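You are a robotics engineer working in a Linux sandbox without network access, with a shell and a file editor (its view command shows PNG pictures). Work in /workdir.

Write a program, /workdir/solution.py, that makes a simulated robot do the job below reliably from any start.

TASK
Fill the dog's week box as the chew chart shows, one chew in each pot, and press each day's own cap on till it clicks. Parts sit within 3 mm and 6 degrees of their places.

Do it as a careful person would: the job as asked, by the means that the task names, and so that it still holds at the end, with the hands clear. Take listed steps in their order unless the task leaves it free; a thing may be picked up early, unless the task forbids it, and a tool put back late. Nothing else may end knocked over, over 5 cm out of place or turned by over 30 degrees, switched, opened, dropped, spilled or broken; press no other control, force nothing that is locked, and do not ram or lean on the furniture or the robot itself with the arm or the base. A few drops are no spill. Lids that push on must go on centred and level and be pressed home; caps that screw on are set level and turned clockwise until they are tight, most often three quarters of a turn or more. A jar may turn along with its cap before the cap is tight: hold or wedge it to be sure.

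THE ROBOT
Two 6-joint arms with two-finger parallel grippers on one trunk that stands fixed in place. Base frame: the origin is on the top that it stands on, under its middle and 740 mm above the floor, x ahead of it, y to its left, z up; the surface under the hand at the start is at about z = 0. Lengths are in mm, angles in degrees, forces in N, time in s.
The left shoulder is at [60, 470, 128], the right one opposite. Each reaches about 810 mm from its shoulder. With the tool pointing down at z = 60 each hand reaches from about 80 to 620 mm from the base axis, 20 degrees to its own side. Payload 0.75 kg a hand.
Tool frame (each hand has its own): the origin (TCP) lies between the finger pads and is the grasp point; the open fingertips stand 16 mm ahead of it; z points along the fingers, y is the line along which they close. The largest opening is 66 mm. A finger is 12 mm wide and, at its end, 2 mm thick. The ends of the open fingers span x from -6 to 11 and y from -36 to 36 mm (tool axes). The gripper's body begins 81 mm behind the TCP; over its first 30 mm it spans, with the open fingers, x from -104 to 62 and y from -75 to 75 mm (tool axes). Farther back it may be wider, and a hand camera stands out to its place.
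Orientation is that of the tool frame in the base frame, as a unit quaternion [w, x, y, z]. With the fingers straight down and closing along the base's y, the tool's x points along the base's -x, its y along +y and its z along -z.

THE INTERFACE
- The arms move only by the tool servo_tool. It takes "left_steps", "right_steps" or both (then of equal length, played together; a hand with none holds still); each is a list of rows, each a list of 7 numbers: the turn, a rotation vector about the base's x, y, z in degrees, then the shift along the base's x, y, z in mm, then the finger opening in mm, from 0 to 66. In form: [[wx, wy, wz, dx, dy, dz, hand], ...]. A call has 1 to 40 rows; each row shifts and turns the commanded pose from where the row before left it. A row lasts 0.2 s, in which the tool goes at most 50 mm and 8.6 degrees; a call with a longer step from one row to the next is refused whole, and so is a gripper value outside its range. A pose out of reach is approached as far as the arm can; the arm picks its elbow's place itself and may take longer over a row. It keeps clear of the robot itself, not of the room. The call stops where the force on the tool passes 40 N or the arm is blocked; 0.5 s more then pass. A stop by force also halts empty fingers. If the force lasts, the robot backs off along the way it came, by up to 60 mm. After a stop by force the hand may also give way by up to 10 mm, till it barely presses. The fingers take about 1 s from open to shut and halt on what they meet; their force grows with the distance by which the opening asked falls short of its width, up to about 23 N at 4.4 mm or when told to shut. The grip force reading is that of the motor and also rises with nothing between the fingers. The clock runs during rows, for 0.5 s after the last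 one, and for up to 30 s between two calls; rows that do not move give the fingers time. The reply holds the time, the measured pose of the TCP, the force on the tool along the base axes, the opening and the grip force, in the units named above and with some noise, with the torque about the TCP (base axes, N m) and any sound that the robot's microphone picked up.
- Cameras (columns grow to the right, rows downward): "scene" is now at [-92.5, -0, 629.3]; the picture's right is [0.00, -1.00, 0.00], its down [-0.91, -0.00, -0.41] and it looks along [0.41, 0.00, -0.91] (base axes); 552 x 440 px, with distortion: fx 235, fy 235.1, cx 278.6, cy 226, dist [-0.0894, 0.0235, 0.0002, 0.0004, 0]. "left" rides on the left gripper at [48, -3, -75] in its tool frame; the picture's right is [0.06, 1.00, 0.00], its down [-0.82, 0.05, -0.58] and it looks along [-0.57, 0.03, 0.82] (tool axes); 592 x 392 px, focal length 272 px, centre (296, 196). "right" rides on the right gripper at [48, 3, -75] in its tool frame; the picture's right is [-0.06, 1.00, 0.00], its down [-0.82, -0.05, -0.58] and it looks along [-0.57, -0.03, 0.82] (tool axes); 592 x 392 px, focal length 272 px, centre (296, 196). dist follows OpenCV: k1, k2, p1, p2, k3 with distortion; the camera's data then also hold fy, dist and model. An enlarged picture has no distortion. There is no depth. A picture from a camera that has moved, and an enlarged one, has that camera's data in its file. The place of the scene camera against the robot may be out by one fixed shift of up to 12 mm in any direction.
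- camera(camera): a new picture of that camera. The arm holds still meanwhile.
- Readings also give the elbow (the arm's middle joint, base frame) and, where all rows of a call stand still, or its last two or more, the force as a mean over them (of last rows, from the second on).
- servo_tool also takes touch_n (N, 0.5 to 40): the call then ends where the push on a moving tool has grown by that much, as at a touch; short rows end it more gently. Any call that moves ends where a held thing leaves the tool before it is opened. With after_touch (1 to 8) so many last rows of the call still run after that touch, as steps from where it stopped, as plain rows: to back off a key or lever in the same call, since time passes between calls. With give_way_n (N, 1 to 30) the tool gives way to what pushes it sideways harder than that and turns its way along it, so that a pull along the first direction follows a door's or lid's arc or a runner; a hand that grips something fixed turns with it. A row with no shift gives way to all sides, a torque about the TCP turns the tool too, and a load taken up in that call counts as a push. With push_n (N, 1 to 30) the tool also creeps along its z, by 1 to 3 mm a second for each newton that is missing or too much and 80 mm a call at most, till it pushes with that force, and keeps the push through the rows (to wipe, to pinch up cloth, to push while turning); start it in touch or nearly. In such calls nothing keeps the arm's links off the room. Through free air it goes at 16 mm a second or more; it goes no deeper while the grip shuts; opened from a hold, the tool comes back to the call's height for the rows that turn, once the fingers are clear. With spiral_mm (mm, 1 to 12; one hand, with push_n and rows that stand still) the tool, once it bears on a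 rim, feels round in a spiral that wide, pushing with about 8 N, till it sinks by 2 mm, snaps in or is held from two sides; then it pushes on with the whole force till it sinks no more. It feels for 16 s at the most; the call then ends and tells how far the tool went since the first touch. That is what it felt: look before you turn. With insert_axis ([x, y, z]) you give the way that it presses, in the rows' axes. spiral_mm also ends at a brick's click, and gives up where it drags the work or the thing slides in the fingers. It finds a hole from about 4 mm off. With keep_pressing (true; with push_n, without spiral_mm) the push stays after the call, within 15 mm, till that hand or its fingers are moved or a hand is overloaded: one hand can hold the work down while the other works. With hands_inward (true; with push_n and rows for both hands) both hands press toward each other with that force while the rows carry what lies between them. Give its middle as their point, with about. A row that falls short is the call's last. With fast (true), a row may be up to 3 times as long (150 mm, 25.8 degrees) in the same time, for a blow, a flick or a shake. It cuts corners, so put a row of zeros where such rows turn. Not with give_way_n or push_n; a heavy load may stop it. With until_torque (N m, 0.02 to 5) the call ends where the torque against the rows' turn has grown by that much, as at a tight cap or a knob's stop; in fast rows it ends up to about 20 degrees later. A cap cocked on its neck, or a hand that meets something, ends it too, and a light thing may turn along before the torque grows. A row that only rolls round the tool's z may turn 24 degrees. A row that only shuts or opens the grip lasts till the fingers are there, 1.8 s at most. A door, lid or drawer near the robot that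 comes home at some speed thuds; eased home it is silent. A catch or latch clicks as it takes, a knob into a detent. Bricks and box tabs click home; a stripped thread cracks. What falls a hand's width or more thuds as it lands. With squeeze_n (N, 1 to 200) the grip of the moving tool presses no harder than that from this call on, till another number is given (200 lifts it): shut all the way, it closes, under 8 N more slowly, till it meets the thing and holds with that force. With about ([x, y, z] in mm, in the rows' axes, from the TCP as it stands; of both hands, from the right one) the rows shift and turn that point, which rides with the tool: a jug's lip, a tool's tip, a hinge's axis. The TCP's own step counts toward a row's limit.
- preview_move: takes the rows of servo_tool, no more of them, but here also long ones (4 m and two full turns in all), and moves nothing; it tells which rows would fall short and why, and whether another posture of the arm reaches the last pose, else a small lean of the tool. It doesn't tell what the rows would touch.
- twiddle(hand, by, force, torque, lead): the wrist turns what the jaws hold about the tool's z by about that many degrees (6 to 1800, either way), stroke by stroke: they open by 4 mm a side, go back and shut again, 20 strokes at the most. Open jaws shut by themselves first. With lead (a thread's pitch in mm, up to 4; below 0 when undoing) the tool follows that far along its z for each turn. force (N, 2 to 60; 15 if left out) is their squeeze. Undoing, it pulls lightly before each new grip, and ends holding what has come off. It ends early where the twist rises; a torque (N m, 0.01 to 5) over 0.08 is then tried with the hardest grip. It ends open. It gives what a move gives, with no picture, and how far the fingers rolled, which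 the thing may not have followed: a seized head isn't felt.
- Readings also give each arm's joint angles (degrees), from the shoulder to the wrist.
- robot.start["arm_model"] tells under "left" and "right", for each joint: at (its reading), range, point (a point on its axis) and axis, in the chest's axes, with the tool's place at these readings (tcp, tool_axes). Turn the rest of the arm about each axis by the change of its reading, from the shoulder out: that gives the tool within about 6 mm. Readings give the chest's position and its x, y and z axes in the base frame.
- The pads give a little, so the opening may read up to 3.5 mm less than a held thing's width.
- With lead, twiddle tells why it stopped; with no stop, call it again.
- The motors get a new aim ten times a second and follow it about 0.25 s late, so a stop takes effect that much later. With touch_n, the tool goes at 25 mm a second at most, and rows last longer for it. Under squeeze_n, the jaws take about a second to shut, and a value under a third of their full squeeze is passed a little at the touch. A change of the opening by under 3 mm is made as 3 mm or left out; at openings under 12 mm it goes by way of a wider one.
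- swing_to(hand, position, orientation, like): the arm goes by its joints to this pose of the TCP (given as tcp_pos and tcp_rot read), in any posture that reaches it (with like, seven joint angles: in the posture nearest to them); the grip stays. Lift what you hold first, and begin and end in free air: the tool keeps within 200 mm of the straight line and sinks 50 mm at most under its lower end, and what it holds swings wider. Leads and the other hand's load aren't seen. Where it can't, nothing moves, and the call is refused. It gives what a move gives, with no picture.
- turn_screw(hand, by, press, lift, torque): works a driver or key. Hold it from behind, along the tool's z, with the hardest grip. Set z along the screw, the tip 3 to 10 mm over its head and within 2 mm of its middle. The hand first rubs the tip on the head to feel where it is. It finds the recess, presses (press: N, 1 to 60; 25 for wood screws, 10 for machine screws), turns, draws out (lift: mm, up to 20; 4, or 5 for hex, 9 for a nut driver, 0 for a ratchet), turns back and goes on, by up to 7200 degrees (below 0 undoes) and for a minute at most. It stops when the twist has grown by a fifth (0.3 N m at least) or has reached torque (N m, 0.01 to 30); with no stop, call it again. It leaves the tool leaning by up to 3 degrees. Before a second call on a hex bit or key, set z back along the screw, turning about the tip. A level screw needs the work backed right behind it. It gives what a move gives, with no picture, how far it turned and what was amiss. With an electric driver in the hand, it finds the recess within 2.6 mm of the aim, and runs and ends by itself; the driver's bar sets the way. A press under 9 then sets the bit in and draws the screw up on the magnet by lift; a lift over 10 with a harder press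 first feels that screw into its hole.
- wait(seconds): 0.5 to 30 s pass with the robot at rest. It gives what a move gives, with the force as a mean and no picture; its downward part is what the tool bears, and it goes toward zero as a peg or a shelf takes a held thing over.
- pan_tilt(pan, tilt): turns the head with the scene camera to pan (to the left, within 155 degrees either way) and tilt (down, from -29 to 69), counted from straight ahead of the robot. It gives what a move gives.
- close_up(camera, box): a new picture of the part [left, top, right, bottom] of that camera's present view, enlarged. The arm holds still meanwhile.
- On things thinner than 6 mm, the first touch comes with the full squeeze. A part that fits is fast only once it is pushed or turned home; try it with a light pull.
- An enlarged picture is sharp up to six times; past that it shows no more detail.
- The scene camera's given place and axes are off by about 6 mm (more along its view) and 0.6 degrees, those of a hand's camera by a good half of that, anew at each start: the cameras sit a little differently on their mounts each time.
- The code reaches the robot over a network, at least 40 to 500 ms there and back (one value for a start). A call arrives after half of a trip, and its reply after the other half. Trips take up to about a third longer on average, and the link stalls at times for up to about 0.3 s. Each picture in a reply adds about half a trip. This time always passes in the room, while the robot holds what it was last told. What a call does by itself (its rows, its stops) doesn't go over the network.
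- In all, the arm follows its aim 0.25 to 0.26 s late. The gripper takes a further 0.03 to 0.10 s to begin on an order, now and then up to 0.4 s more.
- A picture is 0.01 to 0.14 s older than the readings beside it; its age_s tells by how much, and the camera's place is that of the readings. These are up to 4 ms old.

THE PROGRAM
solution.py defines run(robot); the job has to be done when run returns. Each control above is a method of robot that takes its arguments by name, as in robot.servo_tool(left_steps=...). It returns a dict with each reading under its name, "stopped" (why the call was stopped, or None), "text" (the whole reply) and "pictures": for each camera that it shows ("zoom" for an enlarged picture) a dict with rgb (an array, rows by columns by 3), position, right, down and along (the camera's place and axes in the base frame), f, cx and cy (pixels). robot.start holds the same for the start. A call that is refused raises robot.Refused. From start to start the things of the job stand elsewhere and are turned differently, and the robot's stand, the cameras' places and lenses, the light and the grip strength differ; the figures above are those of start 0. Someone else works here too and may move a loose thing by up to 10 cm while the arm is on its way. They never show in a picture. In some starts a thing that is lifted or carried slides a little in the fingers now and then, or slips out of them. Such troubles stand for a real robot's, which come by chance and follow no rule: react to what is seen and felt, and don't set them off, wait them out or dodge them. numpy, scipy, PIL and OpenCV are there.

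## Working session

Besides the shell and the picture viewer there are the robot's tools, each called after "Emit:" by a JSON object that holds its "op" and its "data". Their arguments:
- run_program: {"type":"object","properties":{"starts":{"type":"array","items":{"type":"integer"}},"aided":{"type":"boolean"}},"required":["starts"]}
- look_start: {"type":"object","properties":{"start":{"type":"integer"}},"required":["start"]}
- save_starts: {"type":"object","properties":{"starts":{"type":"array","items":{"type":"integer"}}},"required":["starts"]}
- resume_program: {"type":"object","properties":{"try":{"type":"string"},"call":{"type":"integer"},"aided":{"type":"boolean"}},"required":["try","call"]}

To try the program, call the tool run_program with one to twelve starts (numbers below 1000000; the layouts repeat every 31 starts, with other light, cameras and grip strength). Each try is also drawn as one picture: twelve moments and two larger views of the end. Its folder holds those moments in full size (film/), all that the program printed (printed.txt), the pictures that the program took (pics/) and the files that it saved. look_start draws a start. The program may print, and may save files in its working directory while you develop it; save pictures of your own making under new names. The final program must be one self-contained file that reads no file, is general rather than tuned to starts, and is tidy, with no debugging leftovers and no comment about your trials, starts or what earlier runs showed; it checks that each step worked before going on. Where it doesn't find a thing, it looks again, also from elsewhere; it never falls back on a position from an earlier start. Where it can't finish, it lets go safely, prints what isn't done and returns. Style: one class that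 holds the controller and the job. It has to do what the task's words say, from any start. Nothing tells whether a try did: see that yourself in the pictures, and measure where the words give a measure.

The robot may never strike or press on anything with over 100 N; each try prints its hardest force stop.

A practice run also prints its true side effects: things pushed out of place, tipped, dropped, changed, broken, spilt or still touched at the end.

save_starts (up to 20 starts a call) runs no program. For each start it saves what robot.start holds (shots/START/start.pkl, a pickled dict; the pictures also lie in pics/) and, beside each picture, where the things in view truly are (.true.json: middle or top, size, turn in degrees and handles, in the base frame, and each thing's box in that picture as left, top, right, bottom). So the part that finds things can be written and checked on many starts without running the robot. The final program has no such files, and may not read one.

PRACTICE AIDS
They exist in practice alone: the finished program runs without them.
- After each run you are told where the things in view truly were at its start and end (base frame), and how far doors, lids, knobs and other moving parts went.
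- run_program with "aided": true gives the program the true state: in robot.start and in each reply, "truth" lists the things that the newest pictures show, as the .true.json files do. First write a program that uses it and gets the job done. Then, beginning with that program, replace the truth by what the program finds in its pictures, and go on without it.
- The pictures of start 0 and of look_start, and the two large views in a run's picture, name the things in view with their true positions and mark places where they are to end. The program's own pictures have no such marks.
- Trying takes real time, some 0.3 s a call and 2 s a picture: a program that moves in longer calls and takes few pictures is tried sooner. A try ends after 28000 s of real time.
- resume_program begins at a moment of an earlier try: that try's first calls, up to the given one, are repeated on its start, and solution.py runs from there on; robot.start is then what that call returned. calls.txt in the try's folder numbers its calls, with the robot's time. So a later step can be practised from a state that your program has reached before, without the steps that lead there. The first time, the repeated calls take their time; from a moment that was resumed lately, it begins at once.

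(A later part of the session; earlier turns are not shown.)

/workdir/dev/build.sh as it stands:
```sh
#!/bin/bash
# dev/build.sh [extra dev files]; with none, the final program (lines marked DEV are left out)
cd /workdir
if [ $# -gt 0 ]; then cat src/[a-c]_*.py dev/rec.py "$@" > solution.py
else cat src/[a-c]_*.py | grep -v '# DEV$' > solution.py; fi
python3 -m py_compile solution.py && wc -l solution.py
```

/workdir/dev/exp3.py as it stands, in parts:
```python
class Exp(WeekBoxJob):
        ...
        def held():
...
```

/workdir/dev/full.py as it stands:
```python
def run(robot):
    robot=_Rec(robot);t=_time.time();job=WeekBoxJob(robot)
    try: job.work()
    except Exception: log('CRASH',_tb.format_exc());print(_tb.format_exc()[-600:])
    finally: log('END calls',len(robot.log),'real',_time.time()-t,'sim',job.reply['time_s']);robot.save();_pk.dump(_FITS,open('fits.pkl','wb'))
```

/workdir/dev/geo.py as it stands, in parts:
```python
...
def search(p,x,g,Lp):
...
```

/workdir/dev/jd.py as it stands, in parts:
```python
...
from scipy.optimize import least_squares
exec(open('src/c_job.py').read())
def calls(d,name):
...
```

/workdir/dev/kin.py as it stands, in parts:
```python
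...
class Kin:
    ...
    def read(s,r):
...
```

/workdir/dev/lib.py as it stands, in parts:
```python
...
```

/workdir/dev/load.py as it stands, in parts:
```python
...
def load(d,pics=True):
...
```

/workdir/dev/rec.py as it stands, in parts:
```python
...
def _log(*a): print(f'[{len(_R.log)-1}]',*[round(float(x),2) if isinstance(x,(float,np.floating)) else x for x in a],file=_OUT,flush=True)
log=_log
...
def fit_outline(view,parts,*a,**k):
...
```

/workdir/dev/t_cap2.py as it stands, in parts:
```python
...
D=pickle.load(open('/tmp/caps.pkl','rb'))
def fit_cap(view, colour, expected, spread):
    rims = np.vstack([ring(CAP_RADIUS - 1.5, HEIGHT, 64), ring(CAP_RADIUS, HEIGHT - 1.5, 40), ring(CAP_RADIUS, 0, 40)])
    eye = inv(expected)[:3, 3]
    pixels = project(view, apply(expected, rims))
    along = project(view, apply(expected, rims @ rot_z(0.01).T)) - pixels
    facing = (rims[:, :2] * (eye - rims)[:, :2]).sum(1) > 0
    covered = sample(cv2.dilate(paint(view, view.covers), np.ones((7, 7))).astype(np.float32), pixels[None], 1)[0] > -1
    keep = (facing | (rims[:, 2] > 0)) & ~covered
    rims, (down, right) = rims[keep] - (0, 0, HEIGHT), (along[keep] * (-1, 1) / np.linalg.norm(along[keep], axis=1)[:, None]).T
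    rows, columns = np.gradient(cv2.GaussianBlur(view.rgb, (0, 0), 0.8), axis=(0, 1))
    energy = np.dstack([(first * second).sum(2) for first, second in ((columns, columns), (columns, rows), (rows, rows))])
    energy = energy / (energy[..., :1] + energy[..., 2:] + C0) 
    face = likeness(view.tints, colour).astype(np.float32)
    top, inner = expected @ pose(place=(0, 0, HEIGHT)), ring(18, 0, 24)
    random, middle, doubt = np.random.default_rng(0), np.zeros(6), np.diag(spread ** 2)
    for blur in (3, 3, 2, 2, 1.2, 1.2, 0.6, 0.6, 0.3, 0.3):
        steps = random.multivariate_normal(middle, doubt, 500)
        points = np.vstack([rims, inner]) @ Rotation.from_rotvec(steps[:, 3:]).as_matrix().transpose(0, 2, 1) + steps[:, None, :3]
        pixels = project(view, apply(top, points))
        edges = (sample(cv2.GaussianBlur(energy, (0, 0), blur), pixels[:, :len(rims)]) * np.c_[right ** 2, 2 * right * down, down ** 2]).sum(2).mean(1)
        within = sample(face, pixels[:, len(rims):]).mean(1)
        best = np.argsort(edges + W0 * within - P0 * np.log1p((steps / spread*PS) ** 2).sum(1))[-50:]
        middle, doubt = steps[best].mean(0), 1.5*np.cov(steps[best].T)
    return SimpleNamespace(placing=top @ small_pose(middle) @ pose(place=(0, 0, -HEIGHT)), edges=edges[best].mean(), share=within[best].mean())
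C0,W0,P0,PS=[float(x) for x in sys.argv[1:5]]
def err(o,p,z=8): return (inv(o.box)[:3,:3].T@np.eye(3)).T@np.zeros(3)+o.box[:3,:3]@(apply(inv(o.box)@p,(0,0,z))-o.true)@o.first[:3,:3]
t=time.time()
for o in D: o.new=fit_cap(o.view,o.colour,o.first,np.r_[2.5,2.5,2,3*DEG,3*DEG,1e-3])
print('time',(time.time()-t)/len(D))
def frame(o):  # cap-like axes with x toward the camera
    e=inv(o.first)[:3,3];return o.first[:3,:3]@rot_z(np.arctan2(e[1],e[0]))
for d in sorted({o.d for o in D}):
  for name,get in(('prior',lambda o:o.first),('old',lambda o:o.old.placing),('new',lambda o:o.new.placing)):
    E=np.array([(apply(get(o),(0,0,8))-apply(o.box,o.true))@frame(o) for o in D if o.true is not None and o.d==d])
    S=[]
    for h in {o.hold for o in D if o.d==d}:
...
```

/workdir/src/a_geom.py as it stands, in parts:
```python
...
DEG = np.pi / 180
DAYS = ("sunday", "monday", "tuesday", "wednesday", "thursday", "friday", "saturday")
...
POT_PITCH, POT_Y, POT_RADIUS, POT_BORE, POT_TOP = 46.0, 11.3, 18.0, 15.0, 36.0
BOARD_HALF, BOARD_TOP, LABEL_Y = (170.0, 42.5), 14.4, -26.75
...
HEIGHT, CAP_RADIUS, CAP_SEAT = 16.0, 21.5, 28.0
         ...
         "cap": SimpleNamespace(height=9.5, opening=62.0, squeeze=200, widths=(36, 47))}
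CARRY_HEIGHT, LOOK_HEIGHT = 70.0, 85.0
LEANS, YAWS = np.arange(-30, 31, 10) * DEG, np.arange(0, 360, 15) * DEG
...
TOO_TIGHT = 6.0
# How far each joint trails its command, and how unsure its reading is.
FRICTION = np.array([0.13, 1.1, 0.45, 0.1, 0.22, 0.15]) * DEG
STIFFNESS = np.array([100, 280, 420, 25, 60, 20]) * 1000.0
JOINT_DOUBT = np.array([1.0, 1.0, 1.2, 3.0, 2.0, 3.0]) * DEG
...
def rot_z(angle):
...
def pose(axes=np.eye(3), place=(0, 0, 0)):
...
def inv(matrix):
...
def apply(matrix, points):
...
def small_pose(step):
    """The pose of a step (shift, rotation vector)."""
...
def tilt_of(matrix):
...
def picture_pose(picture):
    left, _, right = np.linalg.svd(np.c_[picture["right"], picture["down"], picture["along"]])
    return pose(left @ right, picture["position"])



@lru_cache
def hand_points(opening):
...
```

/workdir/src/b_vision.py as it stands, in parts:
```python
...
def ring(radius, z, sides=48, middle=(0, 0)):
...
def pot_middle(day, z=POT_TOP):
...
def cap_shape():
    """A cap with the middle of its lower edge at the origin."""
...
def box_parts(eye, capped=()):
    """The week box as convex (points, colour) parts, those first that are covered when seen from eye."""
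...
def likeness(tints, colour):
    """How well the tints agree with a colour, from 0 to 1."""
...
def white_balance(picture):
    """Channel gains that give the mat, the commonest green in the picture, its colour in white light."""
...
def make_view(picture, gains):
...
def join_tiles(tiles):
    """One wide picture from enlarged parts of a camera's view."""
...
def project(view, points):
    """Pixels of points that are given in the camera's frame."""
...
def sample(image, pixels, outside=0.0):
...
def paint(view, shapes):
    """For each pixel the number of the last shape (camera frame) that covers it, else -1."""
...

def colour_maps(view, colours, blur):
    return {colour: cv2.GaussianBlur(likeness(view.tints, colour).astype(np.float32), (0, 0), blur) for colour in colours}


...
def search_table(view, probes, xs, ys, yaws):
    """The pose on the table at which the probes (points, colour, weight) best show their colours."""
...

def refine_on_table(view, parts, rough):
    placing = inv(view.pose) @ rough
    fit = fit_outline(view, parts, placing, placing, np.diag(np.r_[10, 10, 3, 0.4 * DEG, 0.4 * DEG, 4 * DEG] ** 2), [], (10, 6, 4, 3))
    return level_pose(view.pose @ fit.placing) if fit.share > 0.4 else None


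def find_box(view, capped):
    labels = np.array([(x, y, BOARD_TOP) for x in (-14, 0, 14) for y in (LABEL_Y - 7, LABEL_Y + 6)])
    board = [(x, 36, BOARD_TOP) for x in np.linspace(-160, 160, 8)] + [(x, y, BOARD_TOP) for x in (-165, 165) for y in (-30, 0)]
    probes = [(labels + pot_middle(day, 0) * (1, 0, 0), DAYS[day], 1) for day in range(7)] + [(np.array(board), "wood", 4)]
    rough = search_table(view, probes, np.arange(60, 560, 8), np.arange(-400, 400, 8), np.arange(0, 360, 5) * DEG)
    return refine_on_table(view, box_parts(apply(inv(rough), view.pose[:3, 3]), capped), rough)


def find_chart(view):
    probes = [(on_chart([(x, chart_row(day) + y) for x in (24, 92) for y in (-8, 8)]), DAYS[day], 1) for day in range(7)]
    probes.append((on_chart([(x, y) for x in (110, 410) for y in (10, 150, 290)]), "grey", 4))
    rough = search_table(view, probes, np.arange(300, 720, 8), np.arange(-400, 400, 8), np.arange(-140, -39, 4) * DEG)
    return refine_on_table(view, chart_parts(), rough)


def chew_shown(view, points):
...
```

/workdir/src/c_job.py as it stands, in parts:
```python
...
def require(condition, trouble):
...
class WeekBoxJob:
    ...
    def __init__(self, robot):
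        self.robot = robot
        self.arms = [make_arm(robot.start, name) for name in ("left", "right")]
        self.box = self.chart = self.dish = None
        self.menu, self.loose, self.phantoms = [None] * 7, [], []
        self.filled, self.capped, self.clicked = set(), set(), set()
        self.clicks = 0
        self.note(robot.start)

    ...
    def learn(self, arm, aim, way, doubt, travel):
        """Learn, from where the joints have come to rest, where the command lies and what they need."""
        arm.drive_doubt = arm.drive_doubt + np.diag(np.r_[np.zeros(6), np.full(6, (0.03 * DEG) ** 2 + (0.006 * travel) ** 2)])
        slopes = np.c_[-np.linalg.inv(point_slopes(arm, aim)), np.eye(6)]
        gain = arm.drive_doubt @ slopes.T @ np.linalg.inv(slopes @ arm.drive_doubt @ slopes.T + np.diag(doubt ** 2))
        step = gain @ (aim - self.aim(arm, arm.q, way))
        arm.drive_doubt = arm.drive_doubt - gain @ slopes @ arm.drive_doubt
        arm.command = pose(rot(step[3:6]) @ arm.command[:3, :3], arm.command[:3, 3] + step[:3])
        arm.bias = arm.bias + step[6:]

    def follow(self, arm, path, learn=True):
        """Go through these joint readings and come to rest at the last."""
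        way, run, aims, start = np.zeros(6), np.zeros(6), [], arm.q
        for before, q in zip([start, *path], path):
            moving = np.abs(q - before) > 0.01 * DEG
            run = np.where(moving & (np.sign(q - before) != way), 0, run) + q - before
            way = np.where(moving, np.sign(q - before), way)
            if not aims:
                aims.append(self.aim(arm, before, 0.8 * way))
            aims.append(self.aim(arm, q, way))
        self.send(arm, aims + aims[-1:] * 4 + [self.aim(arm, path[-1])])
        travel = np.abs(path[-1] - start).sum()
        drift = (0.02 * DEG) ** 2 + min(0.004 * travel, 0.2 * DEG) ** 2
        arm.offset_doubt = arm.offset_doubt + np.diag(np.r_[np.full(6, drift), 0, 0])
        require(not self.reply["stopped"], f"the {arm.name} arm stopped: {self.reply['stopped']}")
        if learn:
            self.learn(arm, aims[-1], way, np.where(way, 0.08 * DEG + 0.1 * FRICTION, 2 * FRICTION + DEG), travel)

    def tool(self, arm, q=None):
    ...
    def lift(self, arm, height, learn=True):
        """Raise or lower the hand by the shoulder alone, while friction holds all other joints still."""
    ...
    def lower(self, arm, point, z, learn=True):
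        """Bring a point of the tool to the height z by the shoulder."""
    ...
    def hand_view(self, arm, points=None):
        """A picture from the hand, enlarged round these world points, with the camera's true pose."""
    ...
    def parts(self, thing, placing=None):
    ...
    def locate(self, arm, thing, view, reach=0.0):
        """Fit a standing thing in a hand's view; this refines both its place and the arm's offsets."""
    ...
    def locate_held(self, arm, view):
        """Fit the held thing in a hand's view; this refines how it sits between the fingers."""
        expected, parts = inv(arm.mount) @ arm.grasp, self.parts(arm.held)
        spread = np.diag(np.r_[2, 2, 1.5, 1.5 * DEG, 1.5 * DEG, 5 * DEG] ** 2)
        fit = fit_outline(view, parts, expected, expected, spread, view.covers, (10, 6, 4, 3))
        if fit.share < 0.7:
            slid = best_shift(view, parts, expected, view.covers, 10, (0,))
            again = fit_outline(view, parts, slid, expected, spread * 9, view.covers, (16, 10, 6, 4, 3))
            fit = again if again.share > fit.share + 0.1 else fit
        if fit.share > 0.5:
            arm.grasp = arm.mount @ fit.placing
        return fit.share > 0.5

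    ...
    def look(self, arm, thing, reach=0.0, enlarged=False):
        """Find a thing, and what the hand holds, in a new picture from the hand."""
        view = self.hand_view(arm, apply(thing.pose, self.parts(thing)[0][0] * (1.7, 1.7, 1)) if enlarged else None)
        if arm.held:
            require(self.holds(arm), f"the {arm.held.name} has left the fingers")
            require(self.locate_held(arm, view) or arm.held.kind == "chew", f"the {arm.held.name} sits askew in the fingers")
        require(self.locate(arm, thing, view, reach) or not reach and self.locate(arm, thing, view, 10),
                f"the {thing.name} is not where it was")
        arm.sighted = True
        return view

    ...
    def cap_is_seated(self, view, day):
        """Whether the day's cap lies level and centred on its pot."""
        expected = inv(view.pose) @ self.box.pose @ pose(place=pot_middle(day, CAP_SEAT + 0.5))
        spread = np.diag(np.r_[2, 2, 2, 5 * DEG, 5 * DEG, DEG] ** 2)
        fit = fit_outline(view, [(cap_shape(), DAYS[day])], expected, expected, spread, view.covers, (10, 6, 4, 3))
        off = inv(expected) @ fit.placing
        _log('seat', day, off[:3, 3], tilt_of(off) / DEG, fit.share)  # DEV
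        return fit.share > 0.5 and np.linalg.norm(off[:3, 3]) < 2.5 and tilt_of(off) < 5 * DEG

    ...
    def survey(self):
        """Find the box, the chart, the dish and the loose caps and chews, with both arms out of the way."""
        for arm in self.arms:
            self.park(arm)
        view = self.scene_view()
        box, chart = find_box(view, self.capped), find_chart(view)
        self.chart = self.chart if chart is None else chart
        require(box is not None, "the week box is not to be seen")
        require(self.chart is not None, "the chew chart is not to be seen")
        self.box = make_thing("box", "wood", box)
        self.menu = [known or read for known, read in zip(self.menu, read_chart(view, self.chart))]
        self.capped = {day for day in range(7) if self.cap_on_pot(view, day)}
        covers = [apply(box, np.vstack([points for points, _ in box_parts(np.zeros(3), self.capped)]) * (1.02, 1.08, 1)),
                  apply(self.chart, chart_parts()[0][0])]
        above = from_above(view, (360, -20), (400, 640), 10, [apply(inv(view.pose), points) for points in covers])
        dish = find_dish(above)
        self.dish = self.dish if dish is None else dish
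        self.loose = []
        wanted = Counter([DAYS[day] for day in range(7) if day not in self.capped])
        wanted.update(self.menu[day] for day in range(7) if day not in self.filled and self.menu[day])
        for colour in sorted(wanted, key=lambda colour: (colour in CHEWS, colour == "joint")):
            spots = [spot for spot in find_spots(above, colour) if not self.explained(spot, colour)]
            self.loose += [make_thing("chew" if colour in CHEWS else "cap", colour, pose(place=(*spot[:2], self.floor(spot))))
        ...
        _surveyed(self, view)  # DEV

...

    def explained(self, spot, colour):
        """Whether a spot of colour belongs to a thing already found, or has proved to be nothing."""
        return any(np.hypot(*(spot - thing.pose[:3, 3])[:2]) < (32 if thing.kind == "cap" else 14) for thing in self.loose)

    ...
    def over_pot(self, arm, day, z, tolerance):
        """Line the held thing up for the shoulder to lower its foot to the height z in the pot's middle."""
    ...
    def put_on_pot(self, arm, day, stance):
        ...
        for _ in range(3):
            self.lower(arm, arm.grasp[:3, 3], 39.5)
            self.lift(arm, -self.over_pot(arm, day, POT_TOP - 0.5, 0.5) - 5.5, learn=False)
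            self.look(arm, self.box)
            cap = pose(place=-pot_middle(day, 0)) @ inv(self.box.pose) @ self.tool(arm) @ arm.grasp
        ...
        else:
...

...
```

```bash
cd /workdir && cp -r src src_v1 && python3 - <<'E'
import re
def sub(f,a,b):
    s=open(f).read();assert s.count(a)==1,(f,a[:50],s.count(a));open(f,'w').write(s.replace(a,b))
A,B,C='src/a_geom.py','src/b_vision.py','src/c_job.py'
sub(A,'''# How far each joint trails its command, and how unsure its reading is.
FRICTION = np.array([0.13, 1.1, 0.45, 0.1, 0.22, 0.15]) * DEG
''','''# For each joint: how far it trails its command, how much that varies, its stiffness and how unsure its reading is.
FRICTION = np.array([0.13, 1.1, 0.45, 0.1, 0.22, 0.15]) * DEG
SCATTER = np.array([0.1, 0.22, 0.27, 0.13, 0.2, 0.15]) * DEG
''')
sub(A,'''    return pose(left @ right, picture["position"])



''','''    return pose(left @ right, picture["position"])


''')
sub(B,'''def colour_maps(view''','''def fit_cap(view, colour, expected, spread):
    """The placing near the expected one at which a cap's rims lie on edges and its top has its colour.

    The wall mirrors what is round it, so edges of any kind count. found tells whether the cap is there.
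    """
    rims = np.vstack([ring(CAP_RADIUS - 1.5, HEIGHT, 64), ring(CAP_RADIUS, HEIGHT - 1.5, 40), ring(CAP_RADIUS, 0, 40)])
    pixels = project(view, apply(expected, rims))
    along = project(view, apply(expected, rims @ rot_z(0.01).T)) - pixels
    facing = (rims[:, :2] * (inv(expected)[:3, 3] - rims)[:, :2]).sum(1) > 0
    covered = cv2.dilate(paint(view, view.covers), np.ones((7, 7))).astype(np.float32)
    keep = (facing | (rims[:, 2] > 0)) & (sample(covered, pixels[None])[0] == -1)
    if keep.sum() < 20:
        return SimpleNamespace(placing=expected, found=False)
    down, right = (along[keep] * (-1, 1) / np.linalg.norm(along[keep], axis=1)[:, None]).T
    rows, columns = np.gradient(cv2.GaussianBlur(view.rgb, (0, 0), 0.8), axis=(0, 1))
    energy = np.dstack([(columns * columns).sum(2), (columns * rows).sum(2), (rows * rows).sum(2)])
    energy = energy / (energy[..., :1] + energy[..., 2:] + 150)
    face = likeness(view.tints, colour).astype(np.float32)
    top, points = expected @ pose(place=(0, 0, HEIGHT)), np.vstack([ring(18, HEIGHT, 24), rims[keep]]) - (0, 0, HEIGHT)
    random, middle, doubt = np.random.default_rng(0), np.zeros(6), np.diag(spread ** 2)
    for blur in (4, 3, 2, 2, 1.4, 1.4, 1, 0.6, 0.6, 0.3, 0.3):
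        steps = random.multivariate_normal(middle, doubt, 600)
        tried = points @ Rotation.from_rotvec(steps[:, 3:]).as_matrix().transpose(0, 2, 1) + steps[:, None, :3]
        pixels = project(view, apply(top, tried))
        edges = sample(cv2.GaussianBlur(energy, (0, 0), blur), pixels[:, 24:])
        edges = (edges * np.c_[right ** 2, 2 * right * down, down ** 2]).sum(2).mean(1)
        within = sample(face, pixels[:, :24]).mean(1)
        best = np.argsort(edges + 0.3 * within - 0.003 * np.log1p((3 * steps / spread) ** 2).sum(1))[-50:]
        middle, doubt = steps[best].mean(0), 1.5 * np.cov(steps[best].T)
    placing = top @ small_pose(middle) @ pose(place=(0, 0, -HEIGHT))
    _capfit(view, colour, expected, placing, edges[best].mean(), within[best].mean())  # DEV
    return SimpleNamespace(placing=placing, found=edges[best].mean() > 0.22 and within[best].mean() > 0.55)


def colour_maps(view''')
sub(B,'''def find_box(view, capped):
    labels = np.array([(x, y, BOARD_TOP) for x in (-14, 0, 14) for y in (LABEL_Y - 7, LABEL_Y + 6)])
    board = [(x, 36, BOARD_TOP) for x in np.linspace(-160, 160, 8)] + [(x, y, BOARD_TOP) for x in (-165, 165) for y in (-30, 0)]
    probes = [(labels + pot_middle(day, 0) * (1, 0, 0), DAYS[day], 1) for day in range(7)] + [(np.array(board), "wood", 4)]
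    rough = search_table(view, probes, np.arange(60, 560, 8), np.arange(-400, 400, 8), np.arange(0, 360, 5) * DEG)
    return refine_on_table(view, box_parts(apply(inv(rough), view.pose[:3, 3]), capped), rough)
''','''def find_box(view, capped):
    label = np.array([(x, y, BOARD_TOP) for x in (-14, 0, 14) for y in (LABEL_Y - 7, LABEL_Y + 6)])
    board = [(x, y) for x in np.linspace(-161, 161, 8) for y in (-38, 36)] + [(x, y) for x in (-165, 165) for y in (-20, 0, 20)]
    probes = [(np.c_[board, np.full(len(board), BOARD_TOP)], "wood", 5)]
    for day in range(7):
        probes.append((label + pot_middle(day) * (1, 0, 0), DAYS[day], 0.5 if day in capped else 1))
        if day in capped:
            probes.append((ring(15, CAP_SEAT + HEIGHT, 6, pot_middle(day)), DAYS[day], 1))
    rough = search_table(view, probes, np.arange(40, 560, 8), np.arange(-400, 400, 8), np.arange(0, 360, 5) * DEG)
    return refine_box(view, capped, rough)


def refine_box(view, capped, rough):
    return refine_on_table(view, box_parts(apply(inv(rough), view.pose[:3, 3]), capped), rough)
''')
sub(B,'''def refine_on_table(view, parts, rough):
    placing = inv(view.pose) @ rough
    fit = fit_outline(view, parts, placing, placing, np.diag(np.r_[10, 10, 3, 0.4 * DEG, 0.4 * DEG, 4 * DEG] ** 2), [], (10, 6, 4, 3))
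''','''def refine_on_table(view, parts, rough):
    placing, spread = inv(view.pose) @ rough, np.diag(np.r_[10, 10, 3, 0.4 * DEG, 0.4 * DEG, 4 * DEG] ** 2)
    fit = fit_outline(view, parts, placing, placing, spread, [], (10, 6, 4, 3))
    _log('scene fit', parts[0][1], fit.share)  # DEV
''')
sub(C,'''        arm.drive_doubt = arm.drive_doubt + np.diag(np.r_[np.zeros(6), np.full(6, (0.03 * DEG) ** 2 + (0.006 * travel) ** 2)])
''','''        drift = (0.02 * DEG) ** 2 + (0.0006 * travel) ** 2
        arm.drive_doubt = arm.drive_doubt + np.diag(np.r_[np.zeros(6), np.full(6, drift)])
''')
sub(C,'''        way, run, aims, start = np.zeros(6), np.zeros(6), [], arm.q
        for before, q in zip([start, *path], path):
            moving = np.abs(q - before) > 0.01 * DEG
            run = np.where(moving & (np.sign(q - before) != way), 0, run) + q - before
            way = np.where(moving, np.sign(q - before), way)
''','''        way, aims, start = np.zeros(6), [], arm.q
        for before, q in zip([start, *path], path):
            way = np.where(np.abs(q - before) > 0.01 * DEG, np.sign(q - before), way)
''')
sub(C,'''            self.learn(arm, aims[-1], way, np.where(way, 0.08 * DEG + 0.1 * FRICTION, 2 * FRICTION + DEG), travel)
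''','''            crept = np.sign(arm.q - start) * (np.abs(arm.q - start) > 0.08 * DEG)
            doubt = np.where(way, SCATTER, np.where(crept, 1.5 * SCATTER, 2 * FRICTION + DEG))
            self.learn(arm, aims[-1], np.where(way, way, crept), doubt, travel)
''')
sub(C,'''        expected, parts = inv(arm.mount) @ arm.grasp, self.parts(arm.held)
        spread = np.diag''','''        expected, parts = inv(arm.mount) @ arm.grasp, self.parts(arm.held)
        if arm.held.kind == "cap":
            fit = fit_cap(view, arm.held.colour, expected, CAP_SPREAD)
            arm.grasp = arm.mount @ fit.placing if fit.found else arm.grasp
            return fit.found
        spread = np.diag''')
sub(A,'''CARRY_HEIGHT, LOOK_HEIGHT''','''# How far a cap is looked for round its expected placing.
CAP_SPREAD = np.array([3.5, 3.5, 3, 4 * DEG, 4 * DEG, 0.01 * DEG])
CARRY_HEIGHT, LOOK_HEIGHT''')
sub(C,'''        view = self.hand_view(arm, apply(thing.pose, self.parts(thing)[0][0] * (1.7, 1.7, 1)) if enlarged else None)
''','''        view = self.hand_view(arm, ring(32 if thing.kind == "cap" else 21, 8, 12) + thing.pose[:3, 3] if enlarged else None)
''')
sub(C,'''        require(self.locate(arm, thing, view, reach) or not reach and self.locate(arm, thing, view, 10),
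''','''        require(self.locate(arm, thing, view, reach) or reach < 10 and self.locate(arm, thing, view, 10),
''')
sub(C,'''        spread = np.diag(np.r_[2, 2, 2, 5 * DEG, 5 * DEG, DEG] ** 2)
        fit = fit_outline(view, [(cap_shape(), DAYS[day])], expected, expected, spread, view.covers, (10, 6, 4, 3))
        off = inv(expected) @ fit.placing
        _log('seat', day, off[:3, 3], tilt_of(off) / DEG, fit.share)  # DEV
        return fit.share > 0.5 and''','''        fit = fit_cap(view, DAYS[day], expected, CAP_SPREAD)
        off = inv(expected) @ fit.placing
        _log('seat', day, off[:3, 3], tilt_of(off) / DEG, fit.found)  # DEV
        return fit.found and''')
sub(C,'''        box, chart = find_box(view, self.capped), find_chart(view)
''','''        box = refine_box(view, self.capped, self.box.pose) if self.box else None
        box = find_box(view, self.capped) if box is None else box
        chart = find_chart(view)
''')
sub(C,'''            self.lower(arm, arm.grasp[:3, 3], 39.5)
            self.lift(arm, -self.over_pot(arm, day, POT_TOP - 0.5, 0.5) - 5.5, learn=False)
''','''            self.lower(arm, arm.grasp[:3, 3], 40)
            self.over_pot(arm, day, POT_TOP - 0.5, 0.6)
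            self.lower(arm, arm.grasp[:3, 3], CAP_SEAT + 2.5, learn=False)
''')
sub(C,"self.menu, self.loose, self.phantoms = [None] * 7, [], []","self.menu, self.loose = [None] * 7, []")
sub(C,"if not self.explained(spot, colour)]","if not self.explained(spot)]")
sub(C,'''    def explained(self, spot, colour):
        """Whether a spot of colour belongs to a thing already found, or has proved to be nothing."""''','''    def explained(self, spot):
        """Whether a spot of colour belongs to a thing already found."""''')
open('dev/rec.py','a').write('''
def _capfit(view,colour,expected,placing,edges,within):
    n=len(_R.log)-1;_N[0]+=1;d=inv(expected)@placing
    im=(255*np.clip(view.rgb[:,:,::-1]/230,0,1)**.7).astype(np.uint8).copy()
    for u in project(view,apply(placing,np.vstack([ring(20,16,32),ring(21.5,0,32)]))): cv2.circle(im,tuple(np.round(u*16).astype(int)),14,(0,255,255),-1,cv2.LINE_AA,4)
    cv2.putText(im,f'{n} {colour} {edges:.2f} {within:.2f}',(4,18),0,.6,(0,255,255),2)
    cv2.imwrite(f'fit_{n:04d}_{_N[0]:04d}.jpg',im,[1,80]);log('capfit',colour,edges,within,'moved',d[:3,3],tilt_of(d)/DEG)
''')
s=open('dev/lib.py').read()
open('dev/lib.py','w').write(s+"\n_log=_capfit=lambda *a:None\n")
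E
cat > dev/t_b2.py <<'E'
import sys,time
from lib import *
import re
for d in sys.argv[1:]:
    L=load(d);ns=[n for n in range(5,len(L)) if all(l[0]=='close_up' and l[1]['camera']=='scene' for l in L[n-5:n+1]) and L[n][1]['box'][:2]==[312,200]]
    caps={int(l[1:].split(']')[0]):eval(re.search(r'capped (\[.*?\])',l)[1]) for l in open(d+'/dev.txt') if 'SURVEY' in l}
    for n in ns[7:20:3]:
        t=time.time();p=join_tiles([l[2]['pictures']['zoom'] for l in L[n-5:n+1]]);view=make_view(p,white_balance(p));t1=time.time()
        b=find_box(view,caps.get(n,range(7)));t2=time.time()
        print(n,caps.get(n),None if b is None else b[:2,3],'t %.1f %.1f'%(t1-t,t2-t1))
E
python3 dev/t_b2.py runs/011_start0 runs/011_start1
```

```text
202 [] [155.53 -20.78] t 0.4 2.3
324 [5, 6] [155.63 -20.35] t 0.3 5.0
461 [2, 3, 4, 5, 6] [155.46 -20.82] t 0.3 6.3
656 [0, 2, 3, 4, 5, 6] [155.41 -21.11] t 0.3 6.5
710 None [155.56 -21.07] t 0.2 4.4
187 [] [298.42   0.06] t 0.2 1.9
267 [] [298.29   0.24] t 0.2 2.6
373 [6] [298.33   0.26] t 0.2 2.5
469 [5, 6] [298.41   0.3 ] t 0.2 2.4
585 [2, 5, 6] [298.31   0.33] t 0.2 4.7
```

```bash
cd /workdir
dev/build.sh dev/full.py
```

```text
1379 solution.py
```

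Emit:
{"op": "run_program", "data": {"starts": [4,8,9,16,17,20,21,23], "aided": true}}

```text
start 4: the program ran to its end; ended at 1346 s after 794 calls; force stops 0; side effects: none; picture: runs/015_start4/film.png
truly, at the start (base frame, mm): week box middle [337.0, -49.0, 18.0], turned -89.0 degrees; flea chew middle [202.0, 271.0, 12.0], turned -58.0 degrees; joint chew middle [248.0, 266.0, 12.0], turned -33.0 degrees; skin chew middle [171.0, 317.0, 12.0], turned -8.0 degrees; joint chew middle [218.0, 314.0, 12.0], turned 17.0 degrees; joint chew middle [291.0, 267.0, 12.0], turned 42.0 degrees; skin chew middle [229.0, 223.0, 12.0], turned 67.0 degrees; joint chew middle [240.0, 353.0, 12.0], turned 92.0 degrees; sunday cap middle [439.0, -101.0, 8.0], turned -46.0 degrees; monday cap middle [212.0, -114.0, 8.0], turned 29.0 degrees; tuesday cap middle [212.0, -446.0, 8.0], turned -23.0 degrees; wednesday cap middle [586.0, -386.0, 8.0], turned -37.0 degrees; thursday cap middle [44.0, -187.0, 8.0], turned 124.0 degrees; friday cap middle [200.0, -216.0, 8.0], turned 152.0 degrees; saturday cap middle [215.0, -37.0, 8.0], turned -78.0 degrees; chew dish middle [233.0, 290.0, 6.0], turned -58.0 degrees
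truly, at the end (base frame, mm): week box middle [337.0, -48.0, 18.0], turned -89.0 degrees; sunday cap middle [348.0, 91.0, 36.0], turned 15.0 degrees; monday cap middle [348.0, 45.0, 36.0], turned 46.0 degrees; tuesday cap middle [349.0, -1.0, 36.0], turned -115.0 degrees; wednesday cap middle [349.0, -47.0, 36.0], turned 115.0 degrees; thursday cap middle [350.0, -93.0, 36.0], turned 95.0 degrees; friday cap middle [351.0, -139.0, 36.0], turned 153.0 degrees; saturday cap middle [351.0, -185.0, 36.0], turned -91.0 degrees; chew dish middle [233.0, 290.0, 6.0], turned -58.0 degrees
Trying again: the wednesday cap does not go over its pot.
Trying again: the sunday cap does not go over its pot.
The week box is filled and closed.

start 8: the program ran to its end; ended at 1093 s after 590 calls; force stops 0; side effects: none; picture: runs/015_start8/film.png
truly, at the start (base frame, mm): week box middle [284.0, -73.0, 18.0], turned -95.0 degrees; flea chew middle [227.0, 224.0, 12.0], turned -72.0 degrees; joint chew middle [271.0, 209.0, 12.0], turned -47.0 degrees; skin chew middle [208.0, 275.0, 12.0], turned -22.0 degrees; joint chew middle [252.0, 262.0, 12.0], turned 3.0 degrees; joint chew middle [313.0, 200.0, 12.0], turned 28.0 degrees; skin chew middle [243.0, 171.0, 12.0], turned 53.0 degrees; joint chew middle [282.0, 295.0, 12.0], turned 78.0 degrees; sunday cap middle [159.0, 56.0, 8.0], turned 94.0 degrees; monday cap middle [405.0, -116.0, 8.0], turned 171.0 degrees; tuesday cap middle [269.0, -340.0, 8.0], turned 49.0 degrees; wednesday cap middle [407.0, -248.0, 8.0], turned 89.0 degrees; thursday cap middle [111.0, -251.0, 8.0], turned 114.0 degrees; friday cap middle [479.0, -396.0, 8.0], turned -113.0 degrees; saturday cap middle [161.0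, -90.0, 8.0], turned -134.0 degrees; chew dish middle [261.0, 235.0, 6.0], turned -72.0 degrees
truly, at the end (base frame, mm): week box middle [285.0, -72.0, 18.0], turned -94.0 degrees; sunday cap middle [307.0, 65.0, 36.0], turned 90.0 degrees; monday cap middle [304.0, 19.0, 36.0], turned -179.0 degrees; tuesday cap middle [300.0, -27.0, 36.0], turned 90.0 degrees; wednesday cap middle [297.0, -73.0, 36.0], turned 160.0 degrees; thursday cap middle [293.0, -119.0, 36.0], turned 109.0 degrees; friday cap middle [290.0, -165.0, 36.0], turned -27.0 degrees; saturday cap middle [286.0, -211.0, 36.0], turned -153.0 degrees; chew dish middle [261.0, 235.0, 6.0], turned -72.0 degrees
The week box is filled and closed.

start 9: the program ran to its end; ended at 1372 s after 695 calls; force stops 0; side effects: none; picture: runs/015_start9/film.png
truly, at the start (base frame, mm): week box middle [356.0, -30.0, 18.0], turned -94.0 degrees; flea chew middle [207.0, 279.0, 12.0], turned -62.0 degrees; joint chew middle [253.0, 272.0, 12.0], turned -37.0 degrees; skin chew middle [179.0, 327.0, 12.0], turned -12.0 degrees; joint chew middle [226.0, 321.0, 12.0], turned 13.0 degrees; joint chew middle [296.0, 270.0, 12.0], turned 38.0 degrees; skin chew middle [231.0, 230.0, 12.0], turned 63.0 degrees; joint chew middle [250.0, 359.0, 12.0], turned 88.0 degrees; sunday cap middle [227.0, -47.0, 8.0], turned -58.0 degrees; monday cap middle [147.0, -192.0, 8.0], turned -138.0 degrees; tuesday cap middle [365.0, -258.0, 8.0], turned -166.0 degrees; wednesday cap middle [190.0, -427.0, 8.0], turned 120.0 degrees; thursday cap middle [393.0, -465.0, 8.0], turned -126.0 degrees; friday cap middle [305.0, -410.0, 8.0], turned 29.0 degrees; saturday cap middle [173.0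, -354.0, 8.0], turned 0.0 degrees; chew chart middle [582.0, -183.0, 133.0], turned -92.0 degrees
truly, at the end (base frame, mm): week box middle [355.0, -31.0, 18.0], turned -94.0 degrees; sunday cap middle [377.0, 106.0, 36.0], turned -46.0 degrees; monday cap middle [374.0, 60.0, 36.0], turned 141.0 degrees; tuesday cap middle [371.0, 14.0, 36.0], turned -156.0 degrees; wednesday cap middle [367.0, -32.0, 36.0], turned 26.0 degrees; thursday cap middle [364.0, -77.0, 36.0], turned -26.0 degrees; friday cap middle [361.0, -123.0, 36.0], turned 85.0 degrees; saturday cap middle [358.0, -169.0, 36.0], turned 11.0 degrees; chew dish middle [239.0, 296.0, 6.0], turned -62.0 degrees
Trying again: the joint chew is not where it was.
Trying again: the friday cap lies askew.
Trying again: the monday cap does not go over its pot.
The week box is filled and closed.

start 16: the program ran to its end; ended at 1175 s after 620 calls; force stops 0; side effects: none; picture: runs/015_start16/film.png
truly, at the start (base frame, mm): week box middle [327.0, -28.0, 18.0], turned -89.0 degrees; flea chew middle [194.0, 279.0, 12.0], turned -87.0 degrees; joint chew middle [232.0, 253.0, 12.0], turned -62.0 degrees; skin chew middle [189.0, 334.0, 12.0], turned -37.0 degrees; joint chew middle [228.0, 309.0, 12.0], turned -12.0 degrees; joint chew middle [270.0, 233.0, 12.0], turned 13.0 degrees; skin chew middle [195.0, 224.0, 12.0], turned 38.0 degrees; joint chew middle [266.0, 333.0, 12.0], turned 63.0 degrees; sunday cap middle [183.0, -153.0, 8.0], turned -122.0 degrees; monday cap middle [465.0, -220.0, 8.0], turned 34.0 degrees; tuesday cap middle [204.0, 32.0, 8.0], turned 117.0 degrees; wednesday cap middle [241.0, -441.0, 8.0], turned -14.0 degrees; thursday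 cap middle [545.0, -404.0, 8.0], turned -29.0 degrees; friday cap middle [450.0, -435.0, 8.0], turned -20.0 degrees; saturday cap middle [221.0, -276.0, 8.0], turned -4.0 degrees; chew chart middle [595.0, 81.0, 133.0], turned -84.0 degrees
truly, at the end (base frame, mm): week box middle [328.0, -28.0, 18.0], turned -89.0 degrees; sunday cap middle [338.0, 110.0, 36.0], turned -127.0 degrees; monday cap middle [339.0, 64.0, 36.0], turned 49.0 degrees; tuesday cap middle [339.0, 18.0, 36.0], turned 118.0 degrees; wednesday cap middle [340.0, -28.0, 36.0], turned 31.0 degrees; thursday cap middle [341.0, -74.0, 36.0], turned 47.0 degrees; friday cap middle [341.0, -120.0, 36.0], turned 56.0 degrees; saturday cap middle [342.0, -166.0, 36.0], turned 13.0 degrees; chew dish middle [230.0, 281.0, 6.0], turned -87.0 degrees
Trying again: the friday cap lies askew.
Trying again: the thursday cap is not where it was.
Trying again: the sunday cap is not where it was.
The week box is filled and closed.

start 17: the program ran to its end; ended at 1264 s after 670 calls; force stops 0; side effects: none; picture: runs/015_start17/film.png
truly, at the start (base frame, mm): week box middle [321.0, -88.0, 18.0], turned 96.0 degrees; flea chew middle [161.0, 230.0, 12.0], turned -94.0 degrees; joint chew middle [195.0, 199.0, 12.0], turned -69.0 degrees; skin chew middle [163.0, 285.0, 12.0], turned -44.0 degrees; joint chew middle [199.0, 255.0, 12.0], turned -19.0 degrees; joint chew middle [231.0, 174.0, 12.0], turned 6.0 degrees; skin chew middle [154.0, 175.0, 12.0], turned 31.0 degrees; joint chew middle [239.0, 274.0, 12.0], turned 56.0 degrees; sunday cap middle [362.0, -354.0, 8.0], turned 0.0 degrees; monday cap middle [440.0, -346.0, 8.0], turned -83.0 degrees;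 tuesday cap middle [88.0, -305.0, 8.0], turned -164.0 degrees; wednesday cap middle [275.0, -543.0, 8.0], turned 168.0 degrees; thursday cap middle [215.0, -58.0, 8.0], turned -20.0 degrees; friday cap middle [196.0, -373.0, 8.0], turned 118.0 degrees; saturday cap middle [185.0, -156.0, 8.0], turned -106.0 degrees; chew dish middle [197.0, 227.0, 6.0], turned -94.0 degrees
truly, at the end (base frame, mm): week box middle [319.0, -89.0, 18.0], turned 95.0 degrees; skin chew middle [298.0, 3.0, 22.0], turned -57.0 degrees; joint chew middle [298.0, 49.0, 22.0], turned -17.0 degrees; sunday cap middle [320.0, -228.0, 36.0], turned 65.0 degrees; monday cap middle [316.0, -182.0, 36.0], turned -3.0 degrees; tuesday cap middle [312.0, -136.0, 36.0], turned -174.0 degrees; wednesday cap middle [307.0, -90.0, 36.0], turned -97.0 degrees; thursday cap middle [303.0, -45.0, 36.0], turned -1.0 degrees; friday cap middle [299.0, 1.0, 36.0], turned 154.0 degrees; saturday cap middle [295.0, 47.0, 36.0], turned -86.0 degrees; chew dish middle [197.0, 227.0, 6.0], turned -94.0 degrees
Trying again: the joint chew is not where it was.
The week box is filled and closed.

start 20: the program ran to its end; ended at 1130 s after 579 calls; force stops 0; side effects: none; picture: runs/015_start20/film.png
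truly, at the start (base frame, mm): week box middle [254.0, -36.0, 18.0], turned 159.0 degrees; flea chew middle [154.0, 264.0, 12.0], turned -63.0 degrees; joint chew middle [199.0, 256.0, 12.0], turned -38.0 degrees; skin chew middle [127.0, 312.0, 12.0], turned -13.0 degrees; joint chew middle [173.0, 306.0, 12.0], turned 12.0 degrees; joint chew middle [242.0, 253.0, 12.0], turned 37.0 degrees; skin chew middle [177.0, 214.0, 12.0], turned 62.0 degrees; joint chew middle [198.0, 343.0, 12.0], turned 87.0 degrees; sunday cap middle [270.0, -475.0, 8.0], turned -134.0 degrees; monday cap middle [414.0, -202.0, 8.0], turned 7.0 degrees; tuesday cap middle [122.0, -277.0, 8.0], turned -40.0 degrees; wednesday cap middle [307.0, -573.0, 8.0], turned 34.0 degrees; thursday cap middle [225.0, -377.0, 8.0], turned -42.0 degrees; friday cap middle [364.0, -310.0, 8.0], turned -73.0 degrees; saturday cap middle [504.0, -442.0, 8.0], turned 130.0 degrees; chew chart middle [588.0, 39.0, 133.0], turned -94.0 degrees
truly, at the end (base frame, mm): week box middle [254.0, -37.0, 18.0], turned 159.0 degrees; flea chew middle [378.0, -94.0, 22.0], turned -22.0 degrees; sunday cap middle [378.0, -97.0, 36.0], turned -126.0 degrees; monday cap middle [335.0, -81.0, 36.0], turned -75.0 degrees; tuesday cap middle [292.0, -65.0, 36.0], turned -108.0 degrees; wednesday cap middle [249.0, -48.0, 36.0], turned 57.0 degrees; thursday cap middle [206.0, -32.0, 36.0], turned 56.0 degrees; friday cap middle [163.0, -16.0, 36.0], turned 26.0 degrees; saturday cap middle [120.0, 0.0, 36.0], turned 139.0 degrees; chew dish middle [186.0, 281.0, 6.0], turned -63.0 degrees
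Trying again: the thursday cap is not where it was.
Trying again: the wednesday cap lies askew.
The week box is filled and closed.

start 21: the program ran to its end; ended at 1232 s after 662 calls; force stops 0; side effects: none; picture: runs/015_start21/film.png
truly, at the start (base frame, mm): week box middle [337.0, -78.0, 18.0], turned 97.0 degrees; flea chew middle [286.0, 263.0, 12.0], turned -64.0 degrees; joint chew middle [331.0, 254.0, 12.0], turned -39.0 degrees; skin chew middle [260.0, 311.0, 12.0], turned -14.0 degrees; joint chew middle [306.0, 304.0, 12.0], turned 11.0 degrees; joint chew middle [374.0, 250.0, 12.0], turned 36.0 degrees; skin chew middle [308.0, 212.0, 12.0], turned 61.0 degrees; joint chew middle [331.0, 341.0, 12.0], turned 86.0 degrees; sunday cap middle [392.0, -329.0, 8.0], turned 52.0 degrees; monday cap middle [498.0, -408.0, 8.0], turned 56.0 degrees; tuesday cap middle [133.0, -15.0, 8.0], turned 130.0 degrees; wednesday cap middle [276.0, -380.0, 8.0], turned 38.0 degrees; thursday cap middle [216.0, -81.0, 8.0], turned -54.0 degrees; friday cap middle [191.0, -366.0, 8.0], turned 174.0 degrees; saturday cap middle [294.0, -542.0, 8.0], turned 91.0 degrees; chew dish middle [318.0, 279.0, 6.0], turned -64.0 degrees
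truly, at the end (base frame, mm): week box middle [335.0, -79.0, 18.0], turned 97.0 degrees; joint chew middle [308.0, 57.0, 22.0], turned -77.0 degrees; skin chew middle [329.0, -128.0, 22.0], turned -53.0 degrees; joint chew middle [316.0, -35.0, 22.0], turned -12.0 degrees; joint chew middle [324.0, -79.0, 22.0], turned -31.0 degrees; skin chew middle [312.0, 14.0, 22.0], turned 51.0 degrees; joint chew middle [334.0, -174.0, 22.0], turned -15.0 degrees; sunday cap middle [340.0, -218.0, 36.0], turned 89.0 degrees; monday cap middle [334.0, -172.0, 36.0], turned 123.0 degrees; tuesday cap middle [329.0, -126.0, 36.0], turned 106.0 degrees; wednesday cap middle [323.0, -81.0, 36.0], turned 91.0 degrees; thursday cap middle [317.0, -35.0, 36.0], turned -31.0 degrees; friday cap middle [312.0, 11.0, 36.0], turned -164.0 degrees; saturday cap middle [306.0, 56.0, 36.0], turned -157.0 degrees; chew dish middle [318.0, 279.0, 6.0], turned -64.0 degrees
The week box is filled and closed.

start 23: the program ran to its end; ended at 1125 s after 650 calls; force stops 0; side effects: none; picture: runs/015_start23/film.png
truly, at the start (base frame, mm): week box middle [325.0, -38.0, 18.0], turned -93.0 degrees; flea chew middle [230.0, 279.0, 12.0], turned -85.0 degrees; joint chew middle [270.0, 254.0, 12.0], turned -60.0 degrees; skin chew middle [223.0, 334.0, 12.0], turned -35.0 degrees; joint chew middle [264.0, 310.0, 12.0], turned -10.0 degrees; joint chew middle [308.0, 236.0, 12.0], turned 15.0 degrees; skin chew middle [233.0, 224.0, 12.0], turned 40.0 degrees; joint chew middle [300.0, 335.0, 12.0], turned 65.0 degrees; sunday cap middle [150.0, -69.0, 8.0], turned 49.0 degrees; monday cap middle [452.0, -247.0, 8.0], turned -18.0 degrees; tuesday cap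 middle [178.0, -185.0, 8.0], turned 36.0 degrees; wednesday cap middle [395.0, -474.0, 8.0], turned -165.0 degrees; thursday cap middle [291.0, -265.0, 8.0], turned 63.0 degrees; friday cap middle [130.0, -317.0, 8.0], turned 162.0 degrees; saturday cap middle [454.0, -356.0, 8.0], turned 165.0 degrees; chew chart middle [581.0, 54.0, 133.0], turned -98.0 degrees
truly, at the end (base frame, mm): week box middle [325.0, -38.0, 18.0], turned -93.0 degrees; sunday cap middle [344.0, 99.0, 36.0], turned 59.0 degrees; monday cap middle [342.0, 53.0, 36.0], turned 8.0 degrees; tuesday cap middle [339.0, 7.0, 36.0], turned 49.0 degrees; wednesday cap middle [337.0, -39.0, 36.0], turned -94.0 degrees; thursday cap middle [335.0, -85.0, 36.0], turned 90.0 degrees; friday cap middle [332.0, -130.0, 36.0], turned 171.0 degrees; saturday cap middle [330.0, -176.0, 36.0], turned -152.0 degrees; chew dish middle [266.0, 282.0, 6.0], turned -85.0 degrees
Trying again: the skin chew is not where it was.
Trying again: the thursday cap lies askew.
Trying again: the wednesday cap lies askew.
Trying again: the wednesday cap lies askew.
The week box is filled and closed.
```

```bash
cd /workdir; cp solution.py dev/sol_015.py
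grep -h END runs/015*/dev.txt; for s in 4 9 16 20 23; do echo "== $s"; grep -E "engaged|TROUBLE|seat|STOPPED" runs/015_start$s/dev.txt | grep -B3 -A1 TROUBLE | cut -c1-90; done; grep -h SOUND runs/015*/dev.txt | cut -d' ' -f2- | sort | uniq -c
```

```text
[620] END calls 621 real 1100.84 sim 1172.5
[670] END calls 671 real 1204.14 sim 1262.0
[579] END calls 580 real 1071.79 sim 1127.8
[662] END calls 663 real 1164.54 sim 1230.4
[650] END calls 651 real 1087.59 sim 1124.0
[794] END calls 795 real 1340.88 sim 1345.8
[590] END calls 591 real 1064.01 sim 1091.7
[695] END calls 696 real 1299.02 sim 1369.3
== 4
[459] engaged [ 0.01 -0.13 33.97] 2.07
[466] engaged [-0.01  0.11 34.38] 2.26
[478] engaged [ 0.27  0.03 34.11] 2.9
[478] TROUBLE the wednesday cap does not go over its pot
[519] engaged [ 0.65 -0.4  32.65] 0.47
--
[673] engaged [-0.68 -0.8  34.54] 10.77
[691] engaged [-1.27  0.28 34.75] 10.81
[709] engaged [ 0.05  1.11 35.35] 11.21
[709] TROUBLE the sunday cap does not go over its pot
[749] engaged [-0.25 -0.25 33.6 ] 0.52
== 9
[43] TROUBLE the joint chew is not where it was
[306] engaged [ 0.   -0.4  31.84] 0.46
--
[353] engaged [-0.11  1.14 34.34] 2.54
[363] engaged [ 0.4  -0.41 32.49] 4.74
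[367] seat 5 [ 0.33 -0.03  3.12] 0.72 True
[367] TROUBLE the friday cap lies askew
[377] seat 5 [0.41 0.08 2.34] 0.2 True
--
[570] engaged [ 0.66 -0.29 33.21] 2.66
[585] engaged [-1.03  1.26 35.7 ] 2.37
[593] engaged [-0.4   0.58 34.09] 4.39
[593] TROUBLE the monday cap does not go over its pot
[631] engaged [-0.56 -0.11 32.51] 0.29
== 16
[309] seat 6 [-0.02 -0.36  1.7 ] 0.39 True
[352] engaged [ 0.87 -0.27 31.94] 2.08
[356] seat 5 [ 0.63 -0.14  2.68] 0.3 True
[356] TROUBLE the friday cap lies askew
[366] seat 5 [ 0.45 -0.1   1.9 ] 0.42 True
[385] TROUBLE the thursday cap is not where it was
[413] engaged [ 0.71  0.11 31.92] 1.45
--
[503] seat 2 [ 0.11 -0.02  1.73] 0.47 True
[541] engaged [ 0.01  0.04 31.  ] 0.85
[545] seat 1 [ 0.29 -0.07  1.74] 0.43 True
[567] TROUBLE the sunday cap is not where it was
[598] engaged [-1.45 -0.19 31.82] 1.28
== 20
[231] TROUBLE the thursday cap is not where it was
[263] engaged [-0.39  0.72 31.22] 0.42
[267] seat 4 [0.05 0.36 1.13] 0.78 True
[311] engaged [ 0.07  0.45 31.01] 1.55
[315] seat 3 [-0.21  1.04  3.04] 1.12 True
[315] TROUBLE the wednesday cap lies askew
[325] seat 3 [-0.44  0.82  2.1 ] 0.87 True
== 23
[98] TROUBLE the skin chew is not where it was
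[314] engaged [ 0.6  -0.31 31.24] 0.97
--
[373] seat 5 [0.62 0.33 1.63] 0.6 True
[416] engaged [ 0.44  0.46 30.75] 0.08
[420] seat 4 [0.57 0.27 2.55] 0.22 True
[420] TROUBLE the thursday cap lies askew
[430] seat 4 [0.62 0.45 1.74] 0.45 True
[469] engaged [ 0.45 -0.01 31.62] 2.3
[473] seat 3 [ 0.36 -0.09  2.87] 0.48 True
[473] TROUBLE the wednesday cap lies askew
[483] seat 3 [0.41 0.18 2.53] 0.35 True
[483] TROUBLE the wednesday cap lies askew
[519] engaged [ 0.4   0.05 32.65] 0.08
     56 SOUND snap
```

```bash
cd /workdir && python3 dev/tr.py 1 runs/015_start*
```

```text
015_start16 [356] TROUBLE the friday cap lies askew
015_start16 [385] TROUBLE the thursday cap is not where it was
015_start16 [567] TROUBLE the sunday cap is not where it was
015_start17 [101] TROUBLE the joint chew is not where it was
015_start20 [231] TROUBLE the thursday cap is not where it was
015_start20 [315] TROUBLE the wednesday cap lies askew
015_start23 [98] TROUBLE the skin chew is not where it was
015_start23 [420] TROUBLE the thursday cap lies askew
015_start23 [473] TROUBLE the wednesday cap lies askew
015_start4 [478] TROUBLE the wednesday cap does not go over its pot
015_start4 [709] TROUBLE the sunday cap does not go over its pot
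015_start9 [43] TROUBLE the joint chew is not where it was
015_start9 [367] TROUBLE the friday cap lies askew
015_start9 [593] TROUBLE the monday cap does not go over its pot
```

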